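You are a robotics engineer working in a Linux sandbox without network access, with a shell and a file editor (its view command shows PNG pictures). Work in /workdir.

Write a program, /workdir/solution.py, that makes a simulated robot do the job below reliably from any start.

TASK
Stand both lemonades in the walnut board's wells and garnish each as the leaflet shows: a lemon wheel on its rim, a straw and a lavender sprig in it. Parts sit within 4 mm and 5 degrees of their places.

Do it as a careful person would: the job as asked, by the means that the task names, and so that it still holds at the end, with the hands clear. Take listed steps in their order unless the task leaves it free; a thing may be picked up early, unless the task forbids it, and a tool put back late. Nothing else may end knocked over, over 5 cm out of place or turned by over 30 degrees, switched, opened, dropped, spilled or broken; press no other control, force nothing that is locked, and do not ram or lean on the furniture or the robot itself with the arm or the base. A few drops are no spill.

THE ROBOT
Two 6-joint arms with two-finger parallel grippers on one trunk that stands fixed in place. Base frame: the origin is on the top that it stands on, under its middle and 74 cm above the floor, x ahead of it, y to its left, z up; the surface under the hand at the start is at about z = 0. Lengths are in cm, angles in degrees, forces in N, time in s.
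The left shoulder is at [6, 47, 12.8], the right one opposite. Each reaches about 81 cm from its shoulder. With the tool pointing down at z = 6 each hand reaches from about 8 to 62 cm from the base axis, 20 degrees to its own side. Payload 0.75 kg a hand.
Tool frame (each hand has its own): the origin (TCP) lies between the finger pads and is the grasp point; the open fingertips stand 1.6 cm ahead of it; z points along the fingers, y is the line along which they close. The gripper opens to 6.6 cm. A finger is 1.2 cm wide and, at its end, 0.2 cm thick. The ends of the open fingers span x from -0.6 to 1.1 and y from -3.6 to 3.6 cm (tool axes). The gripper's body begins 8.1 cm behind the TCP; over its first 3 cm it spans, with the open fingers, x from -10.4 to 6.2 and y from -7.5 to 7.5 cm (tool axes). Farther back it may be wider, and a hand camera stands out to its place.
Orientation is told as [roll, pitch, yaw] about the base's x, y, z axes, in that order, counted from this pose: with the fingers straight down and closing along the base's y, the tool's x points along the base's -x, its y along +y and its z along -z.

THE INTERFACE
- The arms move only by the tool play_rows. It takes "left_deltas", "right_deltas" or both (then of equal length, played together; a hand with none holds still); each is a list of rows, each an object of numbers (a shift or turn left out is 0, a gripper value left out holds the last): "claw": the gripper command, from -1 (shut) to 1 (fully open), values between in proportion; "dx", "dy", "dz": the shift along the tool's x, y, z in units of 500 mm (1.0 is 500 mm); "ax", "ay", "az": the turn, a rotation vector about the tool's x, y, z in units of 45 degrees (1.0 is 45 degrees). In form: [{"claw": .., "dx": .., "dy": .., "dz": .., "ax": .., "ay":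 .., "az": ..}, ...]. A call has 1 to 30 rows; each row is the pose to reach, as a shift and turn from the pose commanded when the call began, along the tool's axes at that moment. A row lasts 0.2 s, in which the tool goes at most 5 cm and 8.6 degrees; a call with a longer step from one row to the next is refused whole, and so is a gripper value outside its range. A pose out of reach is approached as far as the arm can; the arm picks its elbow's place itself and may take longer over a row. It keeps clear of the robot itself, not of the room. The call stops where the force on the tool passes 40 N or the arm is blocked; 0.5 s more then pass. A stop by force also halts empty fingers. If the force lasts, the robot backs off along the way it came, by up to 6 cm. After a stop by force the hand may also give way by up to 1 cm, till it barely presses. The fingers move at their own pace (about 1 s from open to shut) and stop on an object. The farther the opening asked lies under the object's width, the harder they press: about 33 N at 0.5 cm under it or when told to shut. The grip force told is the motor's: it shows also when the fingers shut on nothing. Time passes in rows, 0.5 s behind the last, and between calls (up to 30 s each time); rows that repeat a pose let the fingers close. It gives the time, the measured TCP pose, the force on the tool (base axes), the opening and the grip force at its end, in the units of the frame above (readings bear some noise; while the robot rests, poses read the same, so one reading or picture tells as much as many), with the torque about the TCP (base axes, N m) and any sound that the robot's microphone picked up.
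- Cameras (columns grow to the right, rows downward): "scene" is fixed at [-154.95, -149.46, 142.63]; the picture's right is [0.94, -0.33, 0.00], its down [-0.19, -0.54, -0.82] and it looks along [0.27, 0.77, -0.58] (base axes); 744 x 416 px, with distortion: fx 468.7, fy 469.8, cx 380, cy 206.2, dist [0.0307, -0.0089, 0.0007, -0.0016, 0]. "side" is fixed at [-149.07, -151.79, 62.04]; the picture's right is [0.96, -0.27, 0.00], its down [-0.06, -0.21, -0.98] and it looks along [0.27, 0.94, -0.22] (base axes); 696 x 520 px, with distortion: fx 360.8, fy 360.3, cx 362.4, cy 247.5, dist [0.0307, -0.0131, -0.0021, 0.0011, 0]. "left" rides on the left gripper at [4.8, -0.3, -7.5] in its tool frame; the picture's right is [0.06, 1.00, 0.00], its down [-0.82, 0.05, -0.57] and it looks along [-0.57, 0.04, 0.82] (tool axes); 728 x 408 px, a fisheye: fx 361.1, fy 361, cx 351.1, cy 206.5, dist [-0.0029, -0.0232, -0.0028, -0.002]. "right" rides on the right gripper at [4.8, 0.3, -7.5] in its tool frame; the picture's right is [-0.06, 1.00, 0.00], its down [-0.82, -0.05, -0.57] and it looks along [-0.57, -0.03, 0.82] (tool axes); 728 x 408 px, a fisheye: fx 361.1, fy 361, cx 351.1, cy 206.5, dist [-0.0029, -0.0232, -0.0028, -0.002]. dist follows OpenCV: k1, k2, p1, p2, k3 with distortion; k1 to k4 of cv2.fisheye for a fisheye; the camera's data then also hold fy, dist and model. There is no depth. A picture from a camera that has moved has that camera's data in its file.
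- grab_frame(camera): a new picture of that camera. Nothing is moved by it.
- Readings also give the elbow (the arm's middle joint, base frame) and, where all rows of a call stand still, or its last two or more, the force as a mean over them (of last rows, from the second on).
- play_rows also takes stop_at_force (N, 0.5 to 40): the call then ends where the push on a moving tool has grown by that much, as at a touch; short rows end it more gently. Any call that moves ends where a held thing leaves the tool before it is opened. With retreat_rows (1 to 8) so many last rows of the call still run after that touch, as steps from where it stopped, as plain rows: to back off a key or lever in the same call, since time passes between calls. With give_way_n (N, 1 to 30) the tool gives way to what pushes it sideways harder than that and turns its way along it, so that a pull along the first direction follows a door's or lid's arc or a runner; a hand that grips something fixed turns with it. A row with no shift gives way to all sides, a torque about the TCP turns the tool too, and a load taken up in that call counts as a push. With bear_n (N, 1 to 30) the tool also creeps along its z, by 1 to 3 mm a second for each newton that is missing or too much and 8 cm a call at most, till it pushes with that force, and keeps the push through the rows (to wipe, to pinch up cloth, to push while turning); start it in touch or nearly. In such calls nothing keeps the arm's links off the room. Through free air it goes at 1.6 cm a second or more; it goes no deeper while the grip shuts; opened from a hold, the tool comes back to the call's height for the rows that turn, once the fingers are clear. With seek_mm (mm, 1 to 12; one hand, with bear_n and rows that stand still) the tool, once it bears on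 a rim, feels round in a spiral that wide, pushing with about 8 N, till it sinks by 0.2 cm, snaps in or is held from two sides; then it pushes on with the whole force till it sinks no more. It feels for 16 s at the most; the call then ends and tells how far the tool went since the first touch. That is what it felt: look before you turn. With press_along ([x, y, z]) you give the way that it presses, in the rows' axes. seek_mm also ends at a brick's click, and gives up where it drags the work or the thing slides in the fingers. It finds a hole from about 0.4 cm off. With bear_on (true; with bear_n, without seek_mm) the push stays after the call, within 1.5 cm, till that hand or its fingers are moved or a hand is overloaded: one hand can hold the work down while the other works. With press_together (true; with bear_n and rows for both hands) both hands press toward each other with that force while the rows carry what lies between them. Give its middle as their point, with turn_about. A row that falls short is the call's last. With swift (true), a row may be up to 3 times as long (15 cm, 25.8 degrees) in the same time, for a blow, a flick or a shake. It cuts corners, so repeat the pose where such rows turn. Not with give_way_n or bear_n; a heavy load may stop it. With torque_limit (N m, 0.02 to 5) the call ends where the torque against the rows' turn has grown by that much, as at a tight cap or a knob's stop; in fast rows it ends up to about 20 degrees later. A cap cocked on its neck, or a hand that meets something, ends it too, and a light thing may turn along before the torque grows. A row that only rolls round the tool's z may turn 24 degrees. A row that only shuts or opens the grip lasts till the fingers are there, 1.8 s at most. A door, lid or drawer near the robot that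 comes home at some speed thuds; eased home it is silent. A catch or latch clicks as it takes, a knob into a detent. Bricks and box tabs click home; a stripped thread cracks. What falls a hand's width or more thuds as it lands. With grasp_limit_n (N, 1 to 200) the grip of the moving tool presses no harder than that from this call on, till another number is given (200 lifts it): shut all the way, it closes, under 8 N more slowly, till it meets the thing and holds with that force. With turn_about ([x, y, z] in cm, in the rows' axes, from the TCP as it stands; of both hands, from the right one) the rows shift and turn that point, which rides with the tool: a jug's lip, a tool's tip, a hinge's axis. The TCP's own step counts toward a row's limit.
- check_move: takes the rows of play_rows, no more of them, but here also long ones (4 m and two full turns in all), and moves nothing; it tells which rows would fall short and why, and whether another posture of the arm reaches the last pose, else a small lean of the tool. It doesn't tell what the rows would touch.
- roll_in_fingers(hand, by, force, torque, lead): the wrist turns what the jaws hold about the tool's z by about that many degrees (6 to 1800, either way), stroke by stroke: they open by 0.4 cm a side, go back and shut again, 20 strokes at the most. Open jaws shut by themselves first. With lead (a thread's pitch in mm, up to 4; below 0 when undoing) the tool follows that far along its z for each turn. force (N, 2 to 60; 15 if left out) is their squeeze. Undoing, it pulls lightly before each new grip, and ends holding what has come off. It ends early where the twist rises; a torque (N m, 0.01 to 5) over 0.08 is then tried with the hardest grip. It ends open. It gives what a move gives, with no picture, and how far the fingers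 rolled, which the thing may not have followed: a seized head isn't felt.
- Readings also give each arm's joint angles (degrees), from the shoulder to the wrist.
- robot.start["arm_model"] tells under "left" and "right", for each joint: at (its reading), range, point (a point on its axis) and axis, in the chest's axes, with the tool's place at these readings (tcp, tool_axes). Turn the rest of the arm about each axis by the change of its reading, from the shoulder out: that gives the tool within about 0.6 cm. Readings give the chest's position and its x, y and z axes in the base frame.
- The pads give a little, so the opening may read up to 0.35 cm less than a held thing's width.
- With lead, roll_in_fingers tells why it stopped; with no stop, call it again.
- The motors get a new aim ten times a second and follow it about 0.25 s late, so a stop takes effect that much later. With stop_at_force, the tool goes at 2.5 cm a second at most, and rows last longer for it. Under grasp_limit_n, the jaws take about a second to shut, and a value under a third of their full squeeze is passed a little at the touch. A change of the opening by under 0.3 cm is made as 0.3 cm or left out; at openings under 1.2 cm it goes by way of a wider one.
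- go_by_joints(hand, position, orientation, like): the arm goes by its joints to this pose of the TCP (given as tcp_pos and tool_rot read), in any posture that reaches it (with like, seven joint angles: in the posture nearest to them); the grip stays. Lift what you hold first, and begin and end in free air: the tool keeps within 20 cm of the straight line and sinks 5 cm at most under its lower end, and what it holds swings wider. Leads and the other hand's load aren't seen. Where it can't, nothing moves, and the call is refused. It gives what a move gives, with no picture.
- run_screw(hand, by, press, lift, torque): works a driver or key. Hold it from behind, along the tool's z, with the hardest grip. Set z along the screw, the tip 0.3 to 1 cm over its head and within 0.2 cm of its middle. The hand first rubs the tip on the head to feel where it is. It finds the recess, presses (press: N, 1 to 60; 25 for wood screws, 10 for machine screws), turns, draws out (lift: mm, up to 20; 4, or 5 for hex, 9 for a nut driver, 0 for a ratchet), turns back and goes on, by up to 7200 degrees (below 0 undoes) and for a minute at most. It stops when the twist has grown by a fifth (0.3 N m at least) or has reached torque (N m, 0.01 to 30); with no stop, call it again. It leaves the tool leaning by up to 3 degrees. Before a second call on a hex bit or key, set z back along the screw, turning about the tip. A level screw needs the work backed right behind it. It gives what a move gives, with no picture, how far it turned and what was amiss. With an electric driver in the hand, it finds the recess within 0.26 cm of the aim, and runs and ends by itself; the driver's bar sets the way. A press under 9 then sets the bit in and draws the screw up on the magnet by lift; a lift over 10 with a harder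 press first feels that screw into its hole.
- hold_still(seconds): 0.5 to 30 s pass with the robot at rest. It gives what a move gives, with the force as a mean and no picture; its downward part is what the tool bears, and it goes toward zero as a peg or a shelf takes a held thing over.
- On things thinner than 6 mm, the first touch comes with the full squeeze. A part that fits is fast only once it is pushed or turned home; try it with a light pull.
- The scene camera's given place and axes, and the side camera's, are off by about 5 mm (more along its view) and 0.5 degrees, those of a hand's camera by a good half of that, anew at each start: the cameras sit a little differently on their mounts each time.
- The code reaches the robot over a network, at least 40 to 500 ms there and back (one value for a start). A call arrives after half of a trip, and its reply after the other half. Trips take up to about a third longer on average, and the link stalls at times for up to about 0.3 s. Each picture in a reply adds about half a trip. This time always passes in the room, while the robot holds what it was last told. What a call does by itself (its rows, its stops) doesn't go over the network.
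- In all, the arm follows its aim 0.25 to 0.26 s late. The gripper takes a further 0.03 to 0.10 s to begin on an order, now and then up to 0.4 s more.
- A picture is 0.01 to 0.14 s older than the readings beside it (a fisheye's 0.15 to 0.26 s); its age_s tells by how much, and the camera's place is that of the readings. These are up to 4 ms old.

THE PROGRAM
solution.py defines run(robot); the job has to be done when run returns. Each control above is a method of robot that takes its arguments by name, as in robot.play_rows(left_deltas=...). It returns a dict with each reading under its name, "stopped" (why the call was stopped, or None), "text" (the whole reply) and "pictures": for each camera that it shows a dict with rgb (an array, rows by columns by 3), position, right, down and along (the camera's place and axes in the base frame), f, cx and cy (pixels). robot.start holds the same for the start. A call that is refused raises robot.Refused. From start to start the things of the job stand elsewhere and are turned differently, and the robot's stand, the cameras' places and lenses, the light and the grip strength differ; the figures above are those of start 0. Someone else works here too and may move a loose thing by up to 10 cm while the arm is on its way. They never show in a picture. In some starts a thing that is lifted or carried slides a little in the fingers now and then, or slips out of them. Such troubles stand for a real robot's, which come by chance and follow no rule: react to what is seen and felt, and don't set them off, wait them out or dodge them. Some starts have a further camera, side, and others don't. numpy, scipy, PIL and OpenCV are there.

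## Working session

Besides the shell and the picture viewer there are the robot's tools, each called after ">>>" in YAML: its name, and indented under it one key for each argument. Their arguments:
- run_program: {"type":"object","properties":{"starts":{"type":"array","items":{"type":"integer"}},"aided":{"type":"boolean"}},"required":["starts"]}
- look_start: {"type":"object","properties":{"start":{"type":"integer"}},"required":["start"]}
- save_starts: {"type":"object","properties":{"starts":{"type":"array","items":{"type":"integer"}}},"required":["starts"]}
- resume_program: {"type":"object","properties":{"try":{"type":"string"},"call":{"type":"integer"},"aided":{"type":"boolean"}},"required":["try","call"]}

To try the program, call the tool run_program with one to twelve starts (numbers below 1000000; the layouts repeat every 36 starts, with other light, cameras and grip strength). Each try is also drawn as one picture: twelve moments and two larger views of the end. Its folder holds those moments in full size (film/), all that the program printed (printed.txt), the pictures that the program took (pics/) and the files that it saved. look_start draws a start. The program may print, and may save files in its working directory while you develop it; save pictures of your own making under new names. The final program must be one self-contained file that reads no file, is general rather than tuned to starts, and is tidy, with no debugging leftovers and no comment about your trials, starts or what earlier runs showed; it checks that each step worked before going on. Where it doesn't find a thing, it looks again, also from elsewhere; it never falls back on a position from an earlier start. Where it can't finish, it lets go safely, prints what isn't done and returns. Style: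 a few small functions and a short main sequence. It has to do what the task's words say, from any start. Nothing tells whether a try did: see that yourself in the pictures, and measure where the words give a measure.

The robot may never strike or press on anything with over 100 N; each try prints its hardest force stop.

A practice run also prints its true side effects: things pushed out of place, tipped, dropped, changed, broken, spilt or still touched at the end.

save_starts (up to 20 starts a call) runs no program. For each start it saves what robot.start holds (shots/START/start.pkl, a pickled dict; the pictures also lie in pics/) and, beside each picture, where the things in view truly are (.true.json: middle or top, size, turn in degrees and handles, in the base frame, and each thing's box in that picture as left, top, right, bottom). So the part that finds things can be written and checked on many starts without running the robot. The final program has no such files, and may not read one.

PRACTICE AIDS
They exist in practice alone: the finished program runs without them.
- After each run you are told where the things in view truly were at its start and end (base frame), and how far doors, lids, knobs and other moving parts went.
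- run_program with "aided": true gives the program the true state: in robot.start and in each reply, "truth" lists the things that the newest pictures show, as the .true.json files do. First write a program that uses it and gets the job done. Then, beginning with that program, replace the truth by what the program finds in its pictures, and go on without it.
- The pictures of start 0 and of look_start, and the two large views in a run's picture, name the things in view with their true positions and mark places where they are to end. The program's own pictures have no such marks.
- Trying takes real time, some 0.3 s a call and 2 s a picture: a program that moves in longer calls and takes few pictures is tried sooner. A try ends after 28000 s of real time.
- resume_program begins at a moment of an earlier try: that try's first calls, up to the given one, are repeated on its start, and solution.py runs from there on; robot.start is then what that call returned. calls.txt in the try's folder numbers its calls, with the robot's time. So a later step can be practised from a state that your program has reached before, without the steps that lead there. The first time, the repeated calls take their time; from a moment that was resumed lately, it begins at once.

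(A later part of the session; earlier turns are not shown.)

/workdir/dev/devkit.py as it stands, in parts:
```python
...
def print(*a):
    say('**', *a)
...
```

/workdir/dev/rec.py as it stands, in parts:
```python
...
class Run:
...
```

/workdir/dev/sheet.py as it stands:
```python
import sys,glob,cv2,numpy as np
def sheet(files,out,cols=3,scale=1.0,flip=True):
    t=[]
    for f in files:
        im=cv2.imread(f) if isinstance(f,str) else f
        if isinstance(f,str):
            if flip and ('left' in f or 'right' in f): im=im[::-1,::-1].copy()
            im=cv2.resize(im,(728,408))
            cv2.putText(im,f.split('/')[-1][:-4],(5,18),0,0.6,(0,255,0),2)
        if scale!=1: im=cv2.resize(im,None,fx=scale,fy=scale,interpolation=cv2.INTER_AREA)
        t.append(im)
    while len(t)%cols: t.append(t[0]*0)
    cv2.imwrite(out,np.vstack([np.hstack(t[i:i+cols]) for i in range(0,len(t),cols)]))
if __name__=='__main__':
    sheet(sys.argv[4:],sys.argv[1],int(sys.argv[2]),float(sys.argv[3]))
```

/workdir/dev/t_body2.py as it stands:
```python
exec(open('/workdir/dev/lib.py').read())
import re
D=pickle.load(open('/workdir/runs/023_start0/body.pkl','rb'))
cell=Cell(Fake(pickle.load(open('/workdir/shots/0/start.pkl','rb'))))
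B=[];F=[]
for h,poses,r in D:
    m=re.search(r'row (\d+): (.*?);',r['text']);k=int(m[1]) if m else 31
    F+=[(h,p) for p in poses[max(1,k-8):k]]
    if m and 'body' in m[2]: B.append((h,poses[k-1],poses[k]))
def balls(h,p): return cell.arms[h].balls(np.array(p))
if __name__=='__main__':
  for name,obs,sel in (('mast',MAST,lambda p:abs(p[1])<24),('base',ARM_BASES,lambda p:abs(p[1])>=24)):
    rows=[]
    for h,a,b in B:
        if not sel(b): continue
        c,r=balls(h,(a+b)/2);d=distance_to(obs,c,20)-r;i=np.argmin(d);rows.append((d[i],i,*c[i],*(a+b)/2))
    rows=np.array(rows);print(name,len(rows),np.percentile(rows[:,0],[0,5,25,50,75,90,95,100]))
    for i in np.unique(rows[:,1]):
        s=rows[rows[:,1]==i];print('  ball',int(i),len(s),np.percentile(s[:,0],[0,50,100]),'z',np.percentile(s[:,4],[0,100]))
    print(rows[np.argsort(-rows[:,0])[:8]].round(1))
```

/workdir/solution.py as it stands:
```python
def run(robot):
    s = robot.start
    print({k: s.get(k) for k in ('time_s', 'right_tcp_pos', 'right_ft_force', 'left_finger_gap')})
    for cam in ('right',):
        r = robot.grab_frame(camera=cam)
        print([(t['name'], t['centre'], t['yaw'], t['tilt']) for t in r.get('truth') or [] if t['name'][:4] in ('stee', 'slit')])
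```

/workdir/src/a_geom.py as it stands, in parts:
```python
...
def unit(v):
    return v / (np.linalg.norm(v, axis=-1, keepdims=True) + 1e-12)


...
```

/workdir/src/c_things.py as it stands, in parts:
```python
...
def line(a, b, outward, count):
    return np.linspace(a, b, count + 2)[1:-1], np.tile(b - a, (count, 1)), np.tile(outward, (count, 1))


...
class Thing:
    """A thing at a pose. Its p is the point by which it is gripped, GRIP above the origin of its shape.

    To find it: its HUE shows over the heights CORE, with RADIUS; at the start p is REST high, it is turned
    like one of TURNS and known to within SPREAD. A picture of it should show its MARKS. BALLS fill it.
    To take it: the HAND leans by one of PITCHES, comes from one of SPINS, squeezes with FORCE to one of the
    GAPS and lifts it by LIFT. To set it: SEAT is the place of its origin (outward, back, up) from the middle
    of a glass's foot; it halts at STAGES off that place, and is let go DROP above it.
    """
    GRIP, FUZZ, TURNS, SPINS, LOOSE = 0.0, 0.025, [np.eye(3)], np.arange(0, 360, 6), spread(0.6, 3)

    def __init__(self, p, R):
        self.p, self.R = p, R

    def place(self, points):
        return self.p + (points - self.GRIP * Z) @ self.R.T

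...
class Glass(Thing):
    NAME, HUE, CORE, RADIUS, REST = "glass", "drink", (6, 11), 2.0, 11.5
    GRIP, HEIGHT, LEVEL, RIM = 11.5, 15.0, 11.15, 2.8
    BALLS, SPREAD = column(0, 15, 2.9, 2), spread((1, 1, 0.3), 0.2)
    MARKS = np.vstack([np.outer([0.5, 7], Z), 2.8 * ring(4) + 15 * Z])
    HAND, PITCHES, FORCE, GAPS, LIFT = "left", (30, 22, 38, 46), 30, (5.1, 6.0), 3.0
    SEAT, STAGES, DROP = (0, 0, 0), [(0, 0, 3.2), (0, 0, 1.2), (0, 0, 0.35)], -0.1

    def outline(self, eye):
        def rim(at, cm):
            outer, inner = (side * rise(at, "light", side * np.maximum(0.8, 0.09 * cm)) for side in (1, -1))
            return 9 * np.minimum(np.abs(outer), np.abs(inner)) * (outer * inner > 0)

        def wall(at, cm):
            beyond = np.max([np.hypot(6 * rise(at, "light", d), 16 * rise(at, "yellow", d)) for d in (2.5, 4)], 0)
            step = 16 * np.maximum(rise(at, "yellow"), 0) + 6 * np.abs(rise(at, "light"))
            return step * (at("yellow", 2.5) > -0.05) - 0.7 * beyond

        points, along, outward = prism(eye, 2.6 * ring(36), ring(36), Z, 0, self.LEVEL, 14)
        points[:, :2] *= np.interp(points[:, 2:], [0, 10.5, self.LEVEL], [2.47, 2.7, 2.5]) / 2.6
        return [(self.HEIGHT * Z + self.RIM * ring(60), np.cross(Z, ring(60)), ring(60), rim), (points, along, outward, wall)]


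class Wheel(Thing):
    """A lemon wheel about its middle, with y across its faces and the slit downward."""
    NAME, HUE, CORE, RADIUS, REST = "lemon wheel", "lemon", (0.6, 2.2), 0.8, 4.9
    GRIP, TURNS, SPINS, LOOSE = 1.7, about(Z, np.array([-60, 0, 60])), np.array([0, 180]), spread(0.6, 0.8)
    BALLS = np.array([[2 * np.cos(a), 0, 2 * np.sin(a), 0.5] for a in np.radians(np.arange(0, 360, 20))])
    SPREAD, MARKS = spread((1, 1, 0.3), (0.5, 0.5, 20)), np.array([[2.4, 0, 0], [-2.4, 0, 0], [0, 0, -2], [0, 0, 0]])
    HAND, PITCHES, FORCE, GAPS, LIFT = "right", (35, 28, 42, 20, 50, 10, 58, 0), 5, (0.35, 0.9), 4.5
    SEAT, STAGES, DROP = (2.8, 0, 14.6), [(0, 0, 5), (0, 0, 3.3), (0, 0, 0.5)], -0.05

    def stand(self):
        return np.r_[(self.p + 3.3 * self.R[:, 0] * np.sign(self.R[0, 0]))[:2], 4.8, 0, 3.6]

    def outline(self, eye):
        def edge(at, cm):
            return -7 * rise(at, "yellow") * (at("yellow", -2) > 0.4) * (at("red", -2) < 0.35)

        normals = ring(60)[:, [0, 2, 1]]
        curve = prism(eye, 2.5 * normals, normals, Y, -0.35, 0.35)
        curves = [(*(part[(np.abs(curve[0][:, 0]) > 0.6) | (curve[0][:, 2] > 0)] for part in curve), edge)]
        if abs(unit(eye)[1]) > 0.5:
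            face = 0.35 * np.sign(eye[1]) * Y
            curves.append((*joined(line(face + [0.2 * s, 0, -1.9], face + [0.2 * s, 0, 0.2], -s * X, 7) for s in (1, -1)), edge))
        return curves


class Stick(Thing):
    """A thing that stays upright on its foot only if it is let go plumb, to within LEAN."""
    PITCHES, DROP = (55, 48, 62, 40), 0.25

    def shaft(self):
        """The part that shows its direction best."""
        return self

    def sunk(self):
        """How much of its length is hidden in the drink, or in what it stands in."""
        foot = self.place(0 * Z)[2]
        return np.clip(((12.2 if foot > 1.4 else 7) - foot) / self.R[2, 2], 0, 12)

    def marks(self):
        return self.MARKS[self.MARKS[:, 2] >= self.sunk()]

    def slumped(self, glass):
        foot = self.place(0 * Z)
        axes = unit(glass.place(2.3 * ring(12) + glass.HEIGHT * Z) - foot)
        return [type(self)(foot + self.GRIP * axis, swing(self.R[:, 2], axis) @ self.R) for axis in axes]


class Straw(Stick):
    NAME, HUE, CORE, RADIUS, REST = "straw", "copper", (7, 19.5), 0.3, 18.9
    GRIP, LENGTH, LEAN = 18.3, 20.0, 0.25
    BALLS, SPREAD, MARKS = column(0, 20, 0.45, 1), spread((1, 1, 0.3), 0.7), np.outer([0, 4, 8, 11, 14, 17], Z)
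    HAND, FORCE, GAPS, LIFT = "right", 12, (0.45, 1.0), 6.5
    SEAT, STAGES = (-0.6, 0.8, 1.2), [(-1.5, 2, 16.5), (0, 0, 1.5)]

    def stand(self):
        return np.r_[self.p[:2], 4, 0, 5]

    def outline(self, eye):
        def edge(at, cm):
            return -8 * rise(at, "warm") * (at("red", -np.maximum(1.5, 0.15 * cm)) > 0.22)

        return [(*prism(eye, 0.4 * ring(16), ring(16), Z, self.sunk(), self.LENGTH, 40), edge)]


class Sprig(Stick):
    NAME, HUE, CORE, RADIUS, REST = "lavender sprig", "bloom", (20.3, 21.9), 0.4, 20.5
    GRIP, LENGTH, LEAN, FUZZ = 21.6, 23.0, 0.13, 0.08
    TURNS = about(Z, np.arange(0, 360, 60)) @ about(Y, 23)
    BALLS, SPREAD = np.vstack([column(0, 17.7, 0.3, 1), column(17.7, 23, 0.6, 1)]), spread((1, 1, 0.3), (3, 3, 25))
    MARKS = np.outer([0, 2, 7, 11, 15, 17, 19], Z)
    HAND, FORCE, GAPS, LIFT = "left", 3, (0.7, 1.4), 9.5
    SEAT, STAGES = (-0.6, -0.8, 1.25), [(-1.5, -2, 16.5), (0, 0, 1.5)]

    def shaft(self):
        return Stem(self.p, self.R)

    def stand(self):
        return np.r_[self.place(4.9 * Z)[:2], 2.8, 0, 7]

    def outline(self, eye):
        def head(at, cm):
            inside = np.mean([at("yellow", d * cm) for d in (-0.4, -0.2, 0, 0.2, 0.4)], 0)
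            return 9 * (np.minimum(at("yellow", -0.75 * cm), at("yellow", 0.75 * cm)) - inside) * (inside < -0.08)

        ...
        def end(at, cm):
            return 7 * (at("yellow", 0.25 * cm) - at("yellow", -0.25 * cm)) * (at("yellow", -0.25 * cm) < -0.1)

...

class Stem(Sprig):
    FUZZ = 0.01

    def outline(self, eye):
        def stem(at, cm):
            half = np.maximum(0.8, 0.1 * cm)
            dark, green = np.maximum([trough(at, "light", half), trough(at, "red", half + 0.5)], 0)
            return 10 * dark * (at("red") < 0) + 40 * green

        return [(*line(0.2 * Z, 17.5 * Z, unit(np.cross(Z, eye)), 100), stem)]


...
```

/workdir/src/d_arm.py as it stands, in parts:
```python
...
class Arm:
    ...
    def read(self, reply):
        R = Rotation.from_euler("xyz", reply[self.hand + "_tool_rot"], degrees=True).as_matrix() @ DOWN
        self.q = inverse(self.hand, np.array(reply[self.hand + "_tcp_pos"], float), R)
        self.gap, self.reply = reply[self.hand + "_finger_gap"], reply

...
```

View /workdir/runs/021_start2/film.png

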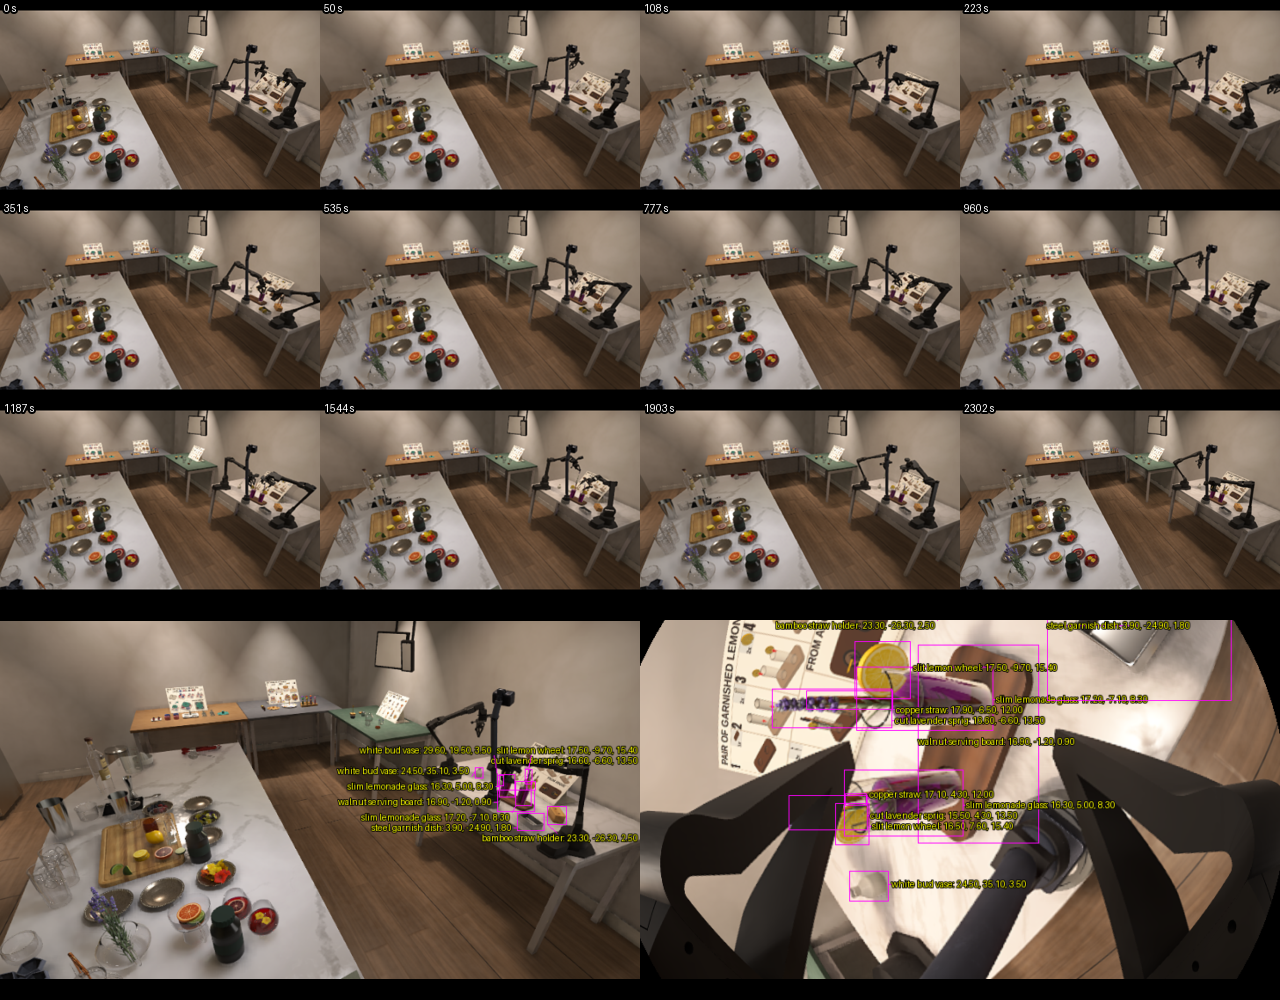

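```bash
cd /workdir && for s in 1 4 8; do echo "== $s"; grep -n -B4 "row 1 steps" runs/021_start$s/out.txt | cut -c1-230 | head -8; tail -4 runs/021_start$s/calls.txt | cut -c1-200; done; echo; grep -n -B9 -m2 "missed the lemon" runs/021_start1/out.txt | cut -c1-220
```

```text
== 1
412-1027  1936 p228   misfit Straw [0.12 0.33]
413-1027  1936 p228 ADVANCE Sprig 1 {}
414-1027  1936 p228  PICK
415-1029  1942 p228 !! play_rows {'left hand out of reach, approached as far as the arm can': "row 1 (row 1: the arm would meet the robot's body; short by 2.9 cm and 5.0 degrees)"}
416:1029  1942 p228 ** row 1 steps farther than a row can; nothing moved
1028 1940.2 s play_rows
1029 1942.4 s play_rows
1030 1945.0 s play_rows
1031 1946.3 s play_rows
== 4
595-1554  3567 p402 ADVANCE Straw 0 {}
596-1554  3567 p402  INSPECT
597-1555  3568 p402 !! play_rows {'right hand out of reach, approached as far as the arm can': "row 1 (row 1: the arm would meet the robot's body; short by 2.8 cm and 5.0 degrees)"}
598-1558  3572 p403 !! play_rows {'right hand out of reach, approached as far as the arm can': "row 1 (row 1: the arm would meet the robot's body; short by 2.0 cm and 4.0 degrees)"}
599:1558  3572 p403 ** row 1 steps farther than a row can; nothing moved
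1563 3588.4 s play_rows
1564 3591.7 s play_rows
1565 3595.0 s play_rows
1566 3596.3 s play_rows
== 8
560-1499  3602 p373 !! play_rows {'right hand out of reach, approached as far as the arm can': "row 2 (row 2: the arm would meet the robot's body; short by 1.1 cm and 5.0 degrees)"}
561-1502  3606 p374 !! play_rows {'right hand out of reach, approached as far as the arm can': "row 1 (row 1: the arm would meet the robot's body; short by 1.5 cm and 5.0 degrees)"}
562-1504  3608 p375   sight #162 Straw at [23.7   6.32 11.33] tilt 9.76 | err [ 0.9   0.63 -0.67] true tilt 0 | q 80:96/80:96 sd 0.34 2.14
563-1505  3610 p375 !! play_rows {'right hand out of reach, approached as far as the arm can': "row 2 (row 2: the arm would meet the robot's body; short by 1.2 cm and 5.0 degrees)"}
564:1505  3610 p375 ** row 1 steps farther than a row can; nothing moved
1510 3630.1 s play_rows
1511 3633.5 s play_rows
1512 3636.7 s play_rows
1513 3638.0 s play_rows

185- 614  1160 p137 !! play_rows {'right hand out of reach, approached as far as the arm can': "row 1 (row 1: the arm would meet the robot's body; short by 0.9 cm and 1.0 degrees)"}
186- 615  1161 p137 !! play_rows {'right hand out of reach, approached as far as the arm can': "row 1 (row 1: the arm would meet the robot's body; short by 0.9 cm and 1.0 degrees)"}
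187- 616  1162 p137 !! play_rows {'right hand out of reach, approached as far as the arm can': "row 1 (row 1: the arm would meet the robot's body; short by 0.9 cm and 1.0 degrees)"}
188- 617  1163 p137 !! play_rows {'right hand out of reach, approached as far as the arm can': "row 1 (row 1: the arm would meet the robot's body; short by 1.0 cm and 1.0 degrees)"}
189- 618  1164 p137 !! play_rows {'right hand out of reach, approached as far as the arm can': "row 1 (row 1: the arm would meet the robot's body; short by 0.9 cm and 1.0 degrees)"}
190- 619  1165 p137 !! play_rows {'right hand out of reach, approached as far as the arm can': "row 1 (row 1: the arm would meet the robot's body; short by 0.9 cm and 1.0 degrees)"}
191- 619  1165 p137    settle 6 NO [-3.09 -0.14  4.55] [-0.69 -0.58  3.34] F [-0.9, -0.6, 0.0]
192- 620  1170 p137   grip 0 right [  3.38 -32.07  10.63  -0.11  35.49  -1.12] F [-0.6, 0.6, -0.1] gap 0.0
193- 621  1173 p137   grip 6.6 right [  3.38 -32.06  10.63  -0.11  35.49  -1.12] F [-1.1, 1.4, -0.2] gap 6.6
194: 622  1175 p137 ** the fingers have missed the lemon wheel
--
218- 664  1250 p146 !! play_rows {'right hand out of reach, approached as far as the arm can': "row 1 (row 1: the arm would meet the robot's body; short by 0.9 cm and 0.0 degrees)"}
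219- 665  1251 p146 !! play_rows {'right hand out of reach, approached as far as the arm can': "row 1 (row 1: the arm would meet the robot's body; short by 0.9 cm and 0.0 degrees)"}
220- 666  1252 p146 !! play_rows {'right hand out of reach, approached as far as the arm can': "row 1 (row 1: the arm would meet the robot's body; short by 0.9 cm and 0.0 degrees)"}
221- 667  1253 p146 !! play_rows {'right hand out of reach, approached as far as the arm can': "row 1 (row 1: the arm would meet the robot's body; short by 0.9 cm and 0.0 degrees)"}
222- 668  1254 p146 !! play_rows {'right hand out of reach, approached as far as the arm can': "row 1 (row 1: the arm would meet the robot's body; short by 0.9 cm and 0.0 degrees)"}
223- 669  1255 p146 !! play_rows {'right hand out of reach, approached as far as the arm can': "row 1 (row 1: the arm would meet the robot's body; short by 0.9 cm and 0.0 degrees)"}
224- 669  1255 p146    settle 6 NO [-2.99 -0.1   4.36] [-0.92 -0.31  1.59] F [0.2, 1.0, 0.3]
225- 670  1260 p146   grip 0 right [  3.51 -31.98  10.43  -0.52  35.16  -0.47] F [0.1, -0.2, 0.3] gap 0.0
226- 671  1263 p146   grip 6.6 right [  3.5  -31.99  10.44  -0.52  35.16  -0.46] F [-1.8, 1.4, 0.5] gap 6.6
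227: 672  1265 p146 ** the fingers have missed the lemon wheel
```

```bash
cd /workdir && cat runs/021_start*/out.txt | grep -E '\*\*|!!' | sed -E 's/^ *[0-9]+ +[0-9]+ p[0-9]+ +//; s/[0-9.]+/N/g' | cut -c1-120 | sort | uniq -c | sort -rn | head -40; cat dev/t_dirs.py | head -60
```

```text
    151 !! play_rows {'right hand out of reach, approached as far as the arm can': "row N (row N: the arm would meet the robot's
     12 ** the glass is not clearly seen at its place
     12 !! play_rows {'left hand out of reach, approached as far as the arm can': "row N (row N: the arm would meet the robot's 
      8 ** the fingers have missed the lemon wheel
      6 ** Not done: the right lavender sprig is not seen in its placeN
      6 ** Not done: the left lavender sprig is not seen in its placeN
      5 ** the lemon wheel is not where it was
      5 ** the glass is not where it was
      4 ** the glass did not go into its place
      4 ** row N steps farther than a row can; nothing moved
      3 ** there is no room to take the lavender sprig
      3 ** the lavender sprig has slid in the fingers
      2 ** the lemon wheel did not go into its place
      2 ** Not done: the right straw is not seen in its placeN
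      2 ** Not done: the right lemon wheel is not seen in its placeN
      2 ** Not done: the left straw is not seen in its placeN
      2 !! play_rows {'stopped': 'stopped in row N (right hand): the force on the tool passed its limit at N N (the readings are
      1 ** there is no room to take the lemon wheel
      1 ** the straw is not where it was
      1 ** the right arm was stopped: stopped in row N (right hand): the force on the tool passed its limit at N N (the readings
      1 ** the lemon wheel has slipped out of the fingers
      1 ** the lavender sprig is not where it was
      1 ** the lavender sprig is not clearly seen at its place
      1 ** the lavender sprig has slipped out of the fingers
      1 ** the fingers have missed the lavender sprig
      1 ** no lemon wheel is to be seen
      1 ** Not done: the left lemon wheel is not seen in its placeN
      1 !! play_rows {'stopped': 'stopped in row N (right hand): the held thing left the tool; the commanded pose is now the mea
      1 !! play_rows {'stopped': 'stopped in row N (left hand): the held thing left the tool; the commanded pose is now the meas
exec(open('/workdir/dev/rec.py').read())
for d in sorted(glob.glob(f'/workdir/runs/{sys.argv[1]}')):
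    R=Run(d.split('/')[-1])
    for kind in ('Sprig','Straw'):
        D={r['what']:r for r in R.rec if r['tag']=='dir' and r['kind']==kind}
        if 'low true' not in D: continue
        A=D['low true']['tool'][1];yaw=pose_of('left',np.zeros(3),A)[3];W=about(Z,-yaw)@A
        print(d[-7:],kind,'yaw %.0f'%yaw,'(ahead, left) vs low true:',*[f"{k} {np.degrees(W@(v['d']-D['low true']['d']))[:2]}" for k,v in D.items() if k!='low true'])
```

```bash
cd /workdir && for s in 1 4 8; do echo "== $s"; n=$(grep -n "would meet" runs/021_start$s/out.txt | awk -F: '{print $1}' | awk 'NR==1{p=$1;s=$1} {if($1-p>12)s=$1; p=$1} END{print s}'); sed -n "$((n-5)),$((n+2))p" runs/021_start$s/out.txt | sed -E "s/'(left|right) hand out of reach, approached as far as the arm can'//" | cut -c1-200; done; grep -c can_follow runs/021_start1/solution.py; diff <(sed -n '/def can_follow/,/def settle/p' runs/021_start1/solution.py) <(sed -n '/def can_follow/,/def settle/p' src/d_arm.py); diff <(sed -n '/^def travel(/,/^def travel_to/p' runs/021_start1/solution.py) <(sed -n '/^def travel(/,/^def travel_to/p' src/e_plan.py)
```

```text
== 1
 985  1834 p217    settle 1 ok [-0.02  0.04 -0.09] [-0.24  0.25  0.02] F [0.6, 0.1, 0.3]
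 986  1838 p217   grip 0 right [ 23.09 -29.19  19.78  48.39  47.59   0.03] F [0.2, -0.3, -0.1] gap 0.68
 987  1841 p217 ADVANCE Straw 1 {}
 987  1841 p217  PLACE
 989  1847 p217    settle 1 ok [ 0.14 -0.13 -0.02] [0.1  0.05 0.02] F [0.6, -0.7, -1.4]
1002  1876 p221 !! play_rows {: "row 11 (row 11: the arm would meet the robot's body; short by 0.6 cm and 1.0 degrees)"}
1009  1888 p224   compare #78 Straw at [ 17.92 -11.19  28.76] tilt 0.44 | err [-0.07 -0.1   0.16] true tilt 0 | q 64:76/69:96/63:71/62:80/61:86/22:23 38:89/0:0/3:12/25:68/34:105/0:0 64:124/47:85/50:84
1009  1888 p224   plumb #79 coarse [-0.09 -0.43] fine [-0.08 -0.11] sd [0.17 0.1 ] q 66:78/72:96/62:71/71:80/62:87
== 4
1534  3520 p397   misfit Straw [0.18 1.53]
1534  3520 p397   compare #166 Sprig at [19.07  6.89 13.25] tilt 12.48 | err [ 0.01  0.04 -0.05] true tilt 12 | q 30:70/35:70/0:69 40:106/91:143/61:110 43:115/52:117/2:109 37:65/53:79/8:79 42:96/74:96
1534  3520 p397   misfit Sprig [ 2.36 12.48]
1534  3520 p397 ADVANCE Sprig 0 {'Spr0': 0}
1534  3520 p397  PICK
1535  3523 p397 !! play_rows {: "row 1 (row 1: the arm would meet the robot's body; short by 1.5 cm and 5.0 degrees)"}
1541  3537 p399   sight #167 Sprig at [18.72  6.53 13.01] tilt 12.92 | err [-0.33 -0.31 -0.29] true tilt 12 | q 50:70/10:62 sd 0.13 0.74
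1544  3543 p400   sight #168 Sprig at [18.69  6.64 12.82] tilt 12.70 | err [-0.36 -0.21 -0.48] true tilt 12 | q 18:26/52:70/10:63 sd 0.11 0.74
== 8
1463  3527 p365   misfit Straw [0.31 0.81]
1463  3527 p365   compare #156 Sprig at [23.95  8.04 13.13] tilt 13.26 | err [0.94 0.65 0.03] true tilt 15 | q 0:26/46:68/0:37 86:166/47:90/81:124 48:124/60:124/51:124 46:73/46:79/53:79 40:80/67:84/63
1463  3527 p365   misfit Sprig [ 3.8  13.26]
1463  3527 p365 ADVANCE Sprig 0 {'Spr1': 0, 'Spr0': 0}
1463  3527 p365  PICK
1464  3530 p365 !! play_rows {: "row 1 (row 1: the arm would meet the robot's body; short by 3.0 cm and 6.0 degrees)"}
1470  3541 p367   sight #157 Sprig at [21.75  7.79 13.01] tilt 13.95 | err [ 0.15  0.1  -0.09] true tilt 15 | q 40:70/35:54 sd 0.12 0.88
1474  3553 p368   sight #158 Sprig at [21.68  7.69 13.  ] tilt 14.13 | err [ 0.07 -0.   -0.1 ] true tilt 15 | q 27:34/38:70/36:53 sd 0.09 0.86
0
0a1,33
>     def can_follow(self, corners):
>         """Whether the robot keeps clear of itself on a way."""
>         poses = polyline([self.pose, *corners], 1, 2)
>         poses = poses[np.unique(np.linspace(0, len(poses) - 1, 31).astype(int))]
>         return "meet the robot" not in self.robot.check_move(**self.rows(self.joints(poses)))["text"]
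> 
>     def play(self, poses):
>         """Play rows through some poses. Each joint is led by its friction's dead band, and eased at the end."""
>         slack, last, aims = self.slack, self.q, [self.q + FRICTION * self.slack]
>         for q in self.joints(poses):
>             slack, last = np.clip(slack + (q - last) / 0.05, -1, 1), q
>             aims.append(q + FRICTION * slack)
>         aims = np.array(aims + [aims[-1], last])
>         elbow, wrist = forward(self.hand, aims)[2:]
>         aims[:, 1] -= 0.02 * np.linalg.norm((wrist - shoulder(self.hand))[:, :2], axis=1)
>         aims[:, 2] -= 0.017 * np.linalg.norm((wrist - elbow)[:, :2], axis=1)
>         self.read(self.robot.play_rows(**self.rows(aims)))
>         self.slack = np.clip(0.4 * (last - self.q) / FRICTION, -1, 1)
>         if self.held and self.gap < self.held.GAPS[0]:
>             name, self.held = self.held.NAME, None
>             raise Missing(f"the {name} has slipped out of the fingers")
>         if self.reply["stopped"]:
>             raise Trouble(f"the {self.hand} arm was stopped: {self.reply['stopped']}")
>         if "out of reach" in self.reply["text"] and np.linalg.norm(self.tool[0] - poses[-1, :3]) > 0.5:
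>             raise Trouble(f"the {self.hand} arm falls short of its aim")
> 
>     def move(self, *corners, step=2.5):
>         """Go straight from corner to corner."""
>         poses = polyline([self.pose, *corners], step, 2 * step)[1:]
>         for part in np.array_split(poses, int(np.ceil(len(poses) / 27))):
>             self.play(part)
> 
>     def settle(self, goal, within=0.1, lean=0.5, tries=6, step=1.0, run_up=()):
2,7c2,10
<     """Go to the first of some poses to which there is a clear way, and tell which it was."""
<     for i, goal in enumerate(goals):
<         corners = route(arm, goal, obstacles)
<         if corners:
<             arm.move(*corners, step=2.0 if arm.held else 3.0)
<             return i
---
>     """Go to the first of some goals to which there is a clear way, and tell which it was.
> 
>     A goal is a pose, or a pose followed by others that the arm must be able to go on to from there.
>     """
>     for i, (goal, *beyond) in enumerate(map(np.atleast_2d, goals)):
>         for corners in routes(arm, goal, obstacles):
>             if arm.can_follow(corners + beyond):
>                 arm.move(*corners, step=2.0 if arm.held else 3.0)
>                 return i
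```

```bash
cd /workdir && cat runs/02[2-7]_start*/out.txt | grep -E '\*\*|!!|trouble' | sed -E 's/^ *[0-9]+ +[0-9]+ p[0-9]+ +//; s/[0-9.]+/N/g; s/hand out of reach, approached as far as the arm can//' | cut -c1-150 | sort | uniq -c | sort -rn | head -20; cat dev/ex_body.py | head -50; cat dev/t_body5.py
```

```text
     29 !! check_move {'left hand would fall short': 'row N (row N: joint N at its end (N is at the shoulder); short by N cm and N degrees; another posture of
     16 ** Not done: the right straw is not seen in its placeN
     16 ** Not done: the right lemon wheel is not seen in its placeN
     16 ** Not done: the right lavender sprig is not seen in its placeN
     16 ** Not done: the right glass is not seen in its placeN
     16 ** Not done: the left straw is not seen in its placeN
     16 ** Not done: the left lemon wheel is not seen in its placeN
     16 ** Not done: the left lavender sprig is not seen in its placeN
     16 ** Not done: the left glass is not seen in its placeN
      8 !! check_move {'left hand would fall short': 'row N, N, N, N, N, N, N, N, N, N, N (row N: joint N at its end (N is at the shoulder); short by N cm and
      8 !! check_move {'left hand would fall short': 'row N, N, N, N, N, N, N, N, N, N (row N: joint N at its end (N is at the shoulder); short by N cm and N 
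      8 !! check_move {'left hand would fall short': 'row N, N, N, N, N, N, N (row N: joint N at its end (N is at the shoulder); short by N cm and N degrees; 
      6 !! check_move {'left hand would fall short': 'row N, N, N, N, N, N (row N: joint N at its end (N is at the shoulder); short by N cm and N degrees; ano
      6 !! check_move {'left hand would fall short': 'row N, N, N, N, N (row N: joint N at its end (N is at the shoulder); short by N cm and N degrees; anothe
      5 ** the left arm has no clear way to where it is needed
      5 !! check_move {'left hand would fall short': 'row N, N, N, N, N, N, N, N (row N: joint N at its end (N is at the shoulder); short by N cm and N degree
      5 !! check_move {'left hand would fall short': 'row N, N, N, N (row N: joint N at its end (N is at the shoulder); short by N cm and N degrees; another p
      4 !! play_rows ["row N (row N: the arm can't take that pose from this posture; short by N cm and N degrees)"]
      4 !! check_move {'left hand would fall short': 'row N, N, N, N, N, N, N, N, N, N, N, N (row N: joint N at its end (N is at the shoulder); short by N cm 
      4 !! check_move {'left hand would fall short': 'row N, N, N, N, N, N, N, N, N (row N: joint N at its end (N is at the shoulder); short by N cm and N deg
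import pickle, time
def run(robot):
    cell = Cell(robot); rng = np.random.default_rng(int(robot.start['left_tcp_pos'][0] * 1000)); data = []
    for arm in cell.arms.values():
        back = 6 * unit((shoulder(arm.hand) - arm.pose[:3])[:2]); arm.move(np.r_[arm.pose[:2] + back, 30.5, arm.pose[3:]]); cell.park(arm)
    for arm in cell.arms.values():
        s = SIDE[arm.hand]
        for base in ([19, 38, 33, -50, 10, 0], [18, 12, 34, -70, 10, 0], [14, 12, 35, -10, 25, -30], [14, 14, 35, -130, 20, 30], [4, 22, 34, -90, 10, 0]):
            try: travel(arm, [np.array(base, float) * [1, s, 1, s, 1, s]], cell.obstacles(arm) + [UNSURVEYED])
            except Trouble: continue
            n = 30000
            P = np.c_[rng.uniform([-15, -20, 3], [30, 50, 45], (n, 3)) * [1, s, 1], rng.uniform([-175, -35, -60], [175, 65, 60], (n, 3)) + [-65 * s, 0, 0]]
            P = P[joint_room(arm, P) > 2]
            c = clearance(arm, P, [MAST, ARM_BASES, TABLE]); P = np.vstack([P[(c[:, 0] < 1) & (c[:, 1] > 3.9) & (c[:, 2] > 0)][:100], P[(c[:, 1] < 2) & (c[:, 0] > 3.9) & (c[:, 2] > 0)][:100]])
            P = [p for p in P[rng.permutation(len(P))] if joint_room(arm, np.linspace(arm.pose, p, 30)).min() > 1][:60]
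            for goal in P:
                poses = np.linspace(arm.pose, goal, 31); A = axes_of(poses)
                rows = np.c_[(poses[1:, :3] - poses[0, :3]) @ A[0] / 50, turned_by(A[0].T @ A[1:]) / 45]
                try: r = robot.check_move(**{arm.hand + '_deltas': [dict(zip(("dx", "dy", "dz", "ax", "ay", "az"), row)) for row in rows.tolist()]})
                except robot.Refused as e: r = {'text': 'REFUSED ' + str(e)}
                data.append((arm.hand, poses, {k: v for k, v in r.items() if k != 'pictures'}))
        cell.park(arm)
    pickle.dump(data, open('body.pkl', 'wb')); print(len(data))
exec(open('/workdir/dev/t_body2.py').read().split("if __name__")[0])
M=[(h,(a+b)/2) for h,a,b in B if abs(b[1])>=24];C=np.array([balls(h,p)[0]*[1,SIDE[h],1] for h,p in M])[:,:27];r=balls(*M[0])[1][:27]
q1=np.array([cell.arms[h].joints(p)[0] for h,p in M]);q2=np.array([cell.arms[h].joints(p)[1] for h,p in M])
def cyl(P,x):
    s=np.hypot(P[...,0]-x[0],P[...,1]-x[1])-x[2];o=P[...,2]-x[3];return np.hypot(np.maximum(s,0),np.maximum(o,0))+np.minimum(np.maximum(s,o),0)
def f(x): return (cyl(C,x)-r).min(1)
x=least_squares(f,[6,47,6,16],loss='soft_l1').x;print(x,np.percentile(f(x),[0,5,25,50,75,95,100]))
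# capsule along the upper arm + cylinder
el=np.array([forward('left',cell.arms[h].joints(p))[2] for h,p in M]);sh=shoulder('left')
def g(x):
    u=unit(el-sh)[:,None];t=np.clip(dot(C-sh,u),0,30);return np.minimum((np.linalg.norm(C-sh-t[...,None]*u,axis=-1)-x[4]-r).min(1),(cyl(C,x)-r).min(1))
x=least_squares(g,[6,47,6,14,4],loss='soft_l1').x;print(x,np.percentile(g(x),[0,5,25,50,75,95,100]))
# sphere-swept segment across the shoulder
def k(x):
    L=np.einsum('nij,nbi->nbj',about(Z,-q1),C-sh);d=np.abs(L-[x[0],0,x[1]])-x[2:5];return np.minimum(((np.linalg.norm(np.maximum(d,0),axis=-1)+np.minimum(d.max(-1),0))-r).min(1),(cyl(C,[6,47,x[5],x[6]])-r).min(1))
x=least_squares(k,[0,0,4,5,4,6,8],loss='soft_l1').x;print(x,np.percentile(k(x),[0,5,25,50,75,95,100]))
a=cell.arms['right'];p=np.array([3,-33,10.5,-10,34,2.]);c,rr=a.balls(p);d=distance_to(ARM_BASES,c)-rr;print(d.argmin(),d.min(),c[d.argmin()])
for R_,top in ((8,18),(9,18),(10,18),(11,18),(9,19),(10,19)): print(R_,top,np.percentile(f([6,47,R_,top]),[50,90,95,99,100]))
L=np.einsum('nij,nbi->nbj',about(Z,-q1),C-sh);i=(cyl(C,[6,47,9,18])-r).argmin(1);P=L[np.arange(len(L)),i]+[0,0,12.8];s=r[i]<.8
print(np.c_[P[s],q2[s]][np.argsort(P[s][:,2])].round(0)[::3].tolist())
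```

```bash
cd /workdir && cp -r src old/src_1900 && python3 - <<'EOF'
import re
def sub(path, old, new, count=1):
    s=open(path).read(); assert s.count(old)>=1, (path, old); open(path,'w').write(s.replace(old,new) if count==0 else s.replace(old,new,count))
c='src/c_things.py'
sub(c,'''    of a glass's foot; it halts at STAGES off that place, and is let go DROP above it.
''','''    of a glass's foot; it halts at STAGES off that place, is let go DROP above it, and has to end within LEEWAY.
''')
sub(c,'''    SEAT, STAGES, DROP = (0, 0, 0), [(0, 0, 3.2), (0, 0, 1.2), (0, 0, 0.35)], -0.1''','''    SEAT, STAGES, DROP, LEEWAY = (0, 0, 0), np.outer([3.2, 1.2, 0.35], Z), -0.1, (0.6, 0.6, 0.5)''')
sub(c,'''    SEAT, STAGES, DROP = (2.8, 0, 14.6), [(0, 0, 5), (0, 0, 3.3), (0, 0, 0.5)], -0.05''','''    SEAT, STAGES, DROP, LEEWAY = (2.8, 0, 14.6), np.outer([5, 3.3, 0.5], Z), -0.05, (0.45, 0.36, 0.5)''')
sub(c,'''    PITCHES, DROP = (55, 48, 62, 40), 0.25

    def shaft(self):
        """The part that shows its direction best."""
        return self

''','''    PITCHES, DROP, LEEWAY = (55, 48, 62, 40), 0.18, (0.36, 0.36, 1.5)
    STAGES = np.array([(-5.4, 0, 4), (-5.4, 0, 0.5), (-5.4, 0, 15.5), (0, 0, 15.5), (0, 0, 1.5)])

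''')
sub(c,'''    HAND, FORCE, GAPS, LIFT = "right", 12, (0.45, 1.0), 6.5
    SEAT, STAGES = (-0.6, 0.8, 1.2), [(-1.5, 2, 16.5), (0, 0, 1.5)]
''','''    HAND, FORCE, GAPS, LIFT, SEAT = "right", 12, (0.45, 1.0), 6.5, (-0.6, 0.73, 1.2)

    def bare(self):
        return BareStraw(self.p, self.R)
''')
sub(c,'''    HAND, FORCE, GAPS, LIFT = "left", 3, (0.7, 1.4), 9.5
    SEAT, STAGES = (-0.6, -0.8, 1.25), [(-1.5, -2, 16.5), (0, 0, 1.5)]

    def shaft(self):
        return Stem(self.p, self.R)
''','''    HAND, FORCE, GAPS, LIFT, SEAT = "left", 3, (0.7, 1.4), 9.5, (-0.6, -0.73, 1.25)

    def bare(self):
        return BareStem(self.p, self.R)
''')
sub(c,'''class Stem(Sprig):
    FUZZ = 0.01

''','''class BareStraw(Straw):
    """A straw that shows from end to end."""

    def sunk(self):
        return 0


class BareStem(Sprig):
    """A sprig's stem that shows from end to end, with the board behind its foot."""
    FUZZ = 0.01

    def sunk(self):
        return 0

''')
sub(c,'''        return [(*line(0.2 * Z, 17.5 * Z, unit(np.cross(Z, eye)), 100), stem)]''','''        def foot(at, cm):
            return 25 * (at("red", 1.5) - at("red", -1.5)) * (at("red", 4) > 0.1) * (at("red", -4) < 0.12)

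        side = unit(np.cross(Z, eye))
        return [(*line(0.2 * Z, 17.5 * Z, side, 100), stem), (*line(-0.08 * side, 0.08 * side, -Z, 3), foot)]''')
EOF
cat dev/lib.py; python3 - <<'EOF'
exec(open('/workdir/dev/rec.py').read())
for d in sorted(glob.glob('/workdir/runs/02[45]_*')):
    R=Run(d.split('/')[-1]);print(d[-10:],[(i,r['tag'],r.get('what') or r.get('things',[[0]])[0][0],len(r['views'])) for i,r in enumerate(R.rec) if r['tag'] in('plumb','dir') and r.get('what','beside true').endswith('true')])
EOF
```

```text
import glob,pickle,sys,time,os,json
for f in sorted(glob.glob('/workdir/src/[a-z]_*.py')): exec(compile(open(f).read(),f,'exec'))
np.set_printoptions(precision=2,suppress=True,linewidth=200)
class Fake:
    def __init__(s,start): s.start=start
KEY={'walnut': 'board', 'slim': 'glass', 'slit': 'wheel', 'copper': 'straw', 'cut': 'sprig', 'white': 'vase', 'bamboo': 'holder', 'steel': 'dish'}
024_start0 []
024_start3 [(12, 'plumb', 'Stem', 5), (15, 'dir', 'hover true', 0), (17, 'plumb', 'Stem', 5), (20, 'dir', 'beside true', 0), (23, 'dir', 'low true', 0), (29, 'plumb', 'Straw', 5)]
024_start4 []
024_start8 []
025_start0 [(12, 'plumb', 'Stem', 5), (15, 'dir', 'hover true', 0), (17, 'plumb', 'Stem', 5), (20, 'dir', 'beside true', 0), (23, 'dir', 'low true', 0), (29, 'plumb', 'Straw', 5), (32, 'dir', 'hover true', 0), (34, 'plumb', 'Straw', 5), (37, 'dir', 'beside true', 0), (40, 'dir', 'low true', 0)]
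025_start2 [(13, 'plumb', 'Stem', 5), (16, 'dir', 'hover true', 0), (18, 'plumb', 'Stem', 5), (21, 'dir', 'beside true', 0), (24, 'dir', 'low true', 0)]
025_start4 []
025_start8 [(12, 'plumb', 'Stem', 5), (15, 'dir', 'hover true', 0), (17, 'plumb', 'Stem', 5), (20, 'dir', 'beside true', 0), (23, 'dir', 'low true', 0), (29, 'plumb', 'Straw', 5), (32, 'dir', 'hover true', 0), (34, 'plumb', 'Straw', 5), (37, 'dir', 'beside true', 0), (40, 'dir', 'low true', 0)]
```

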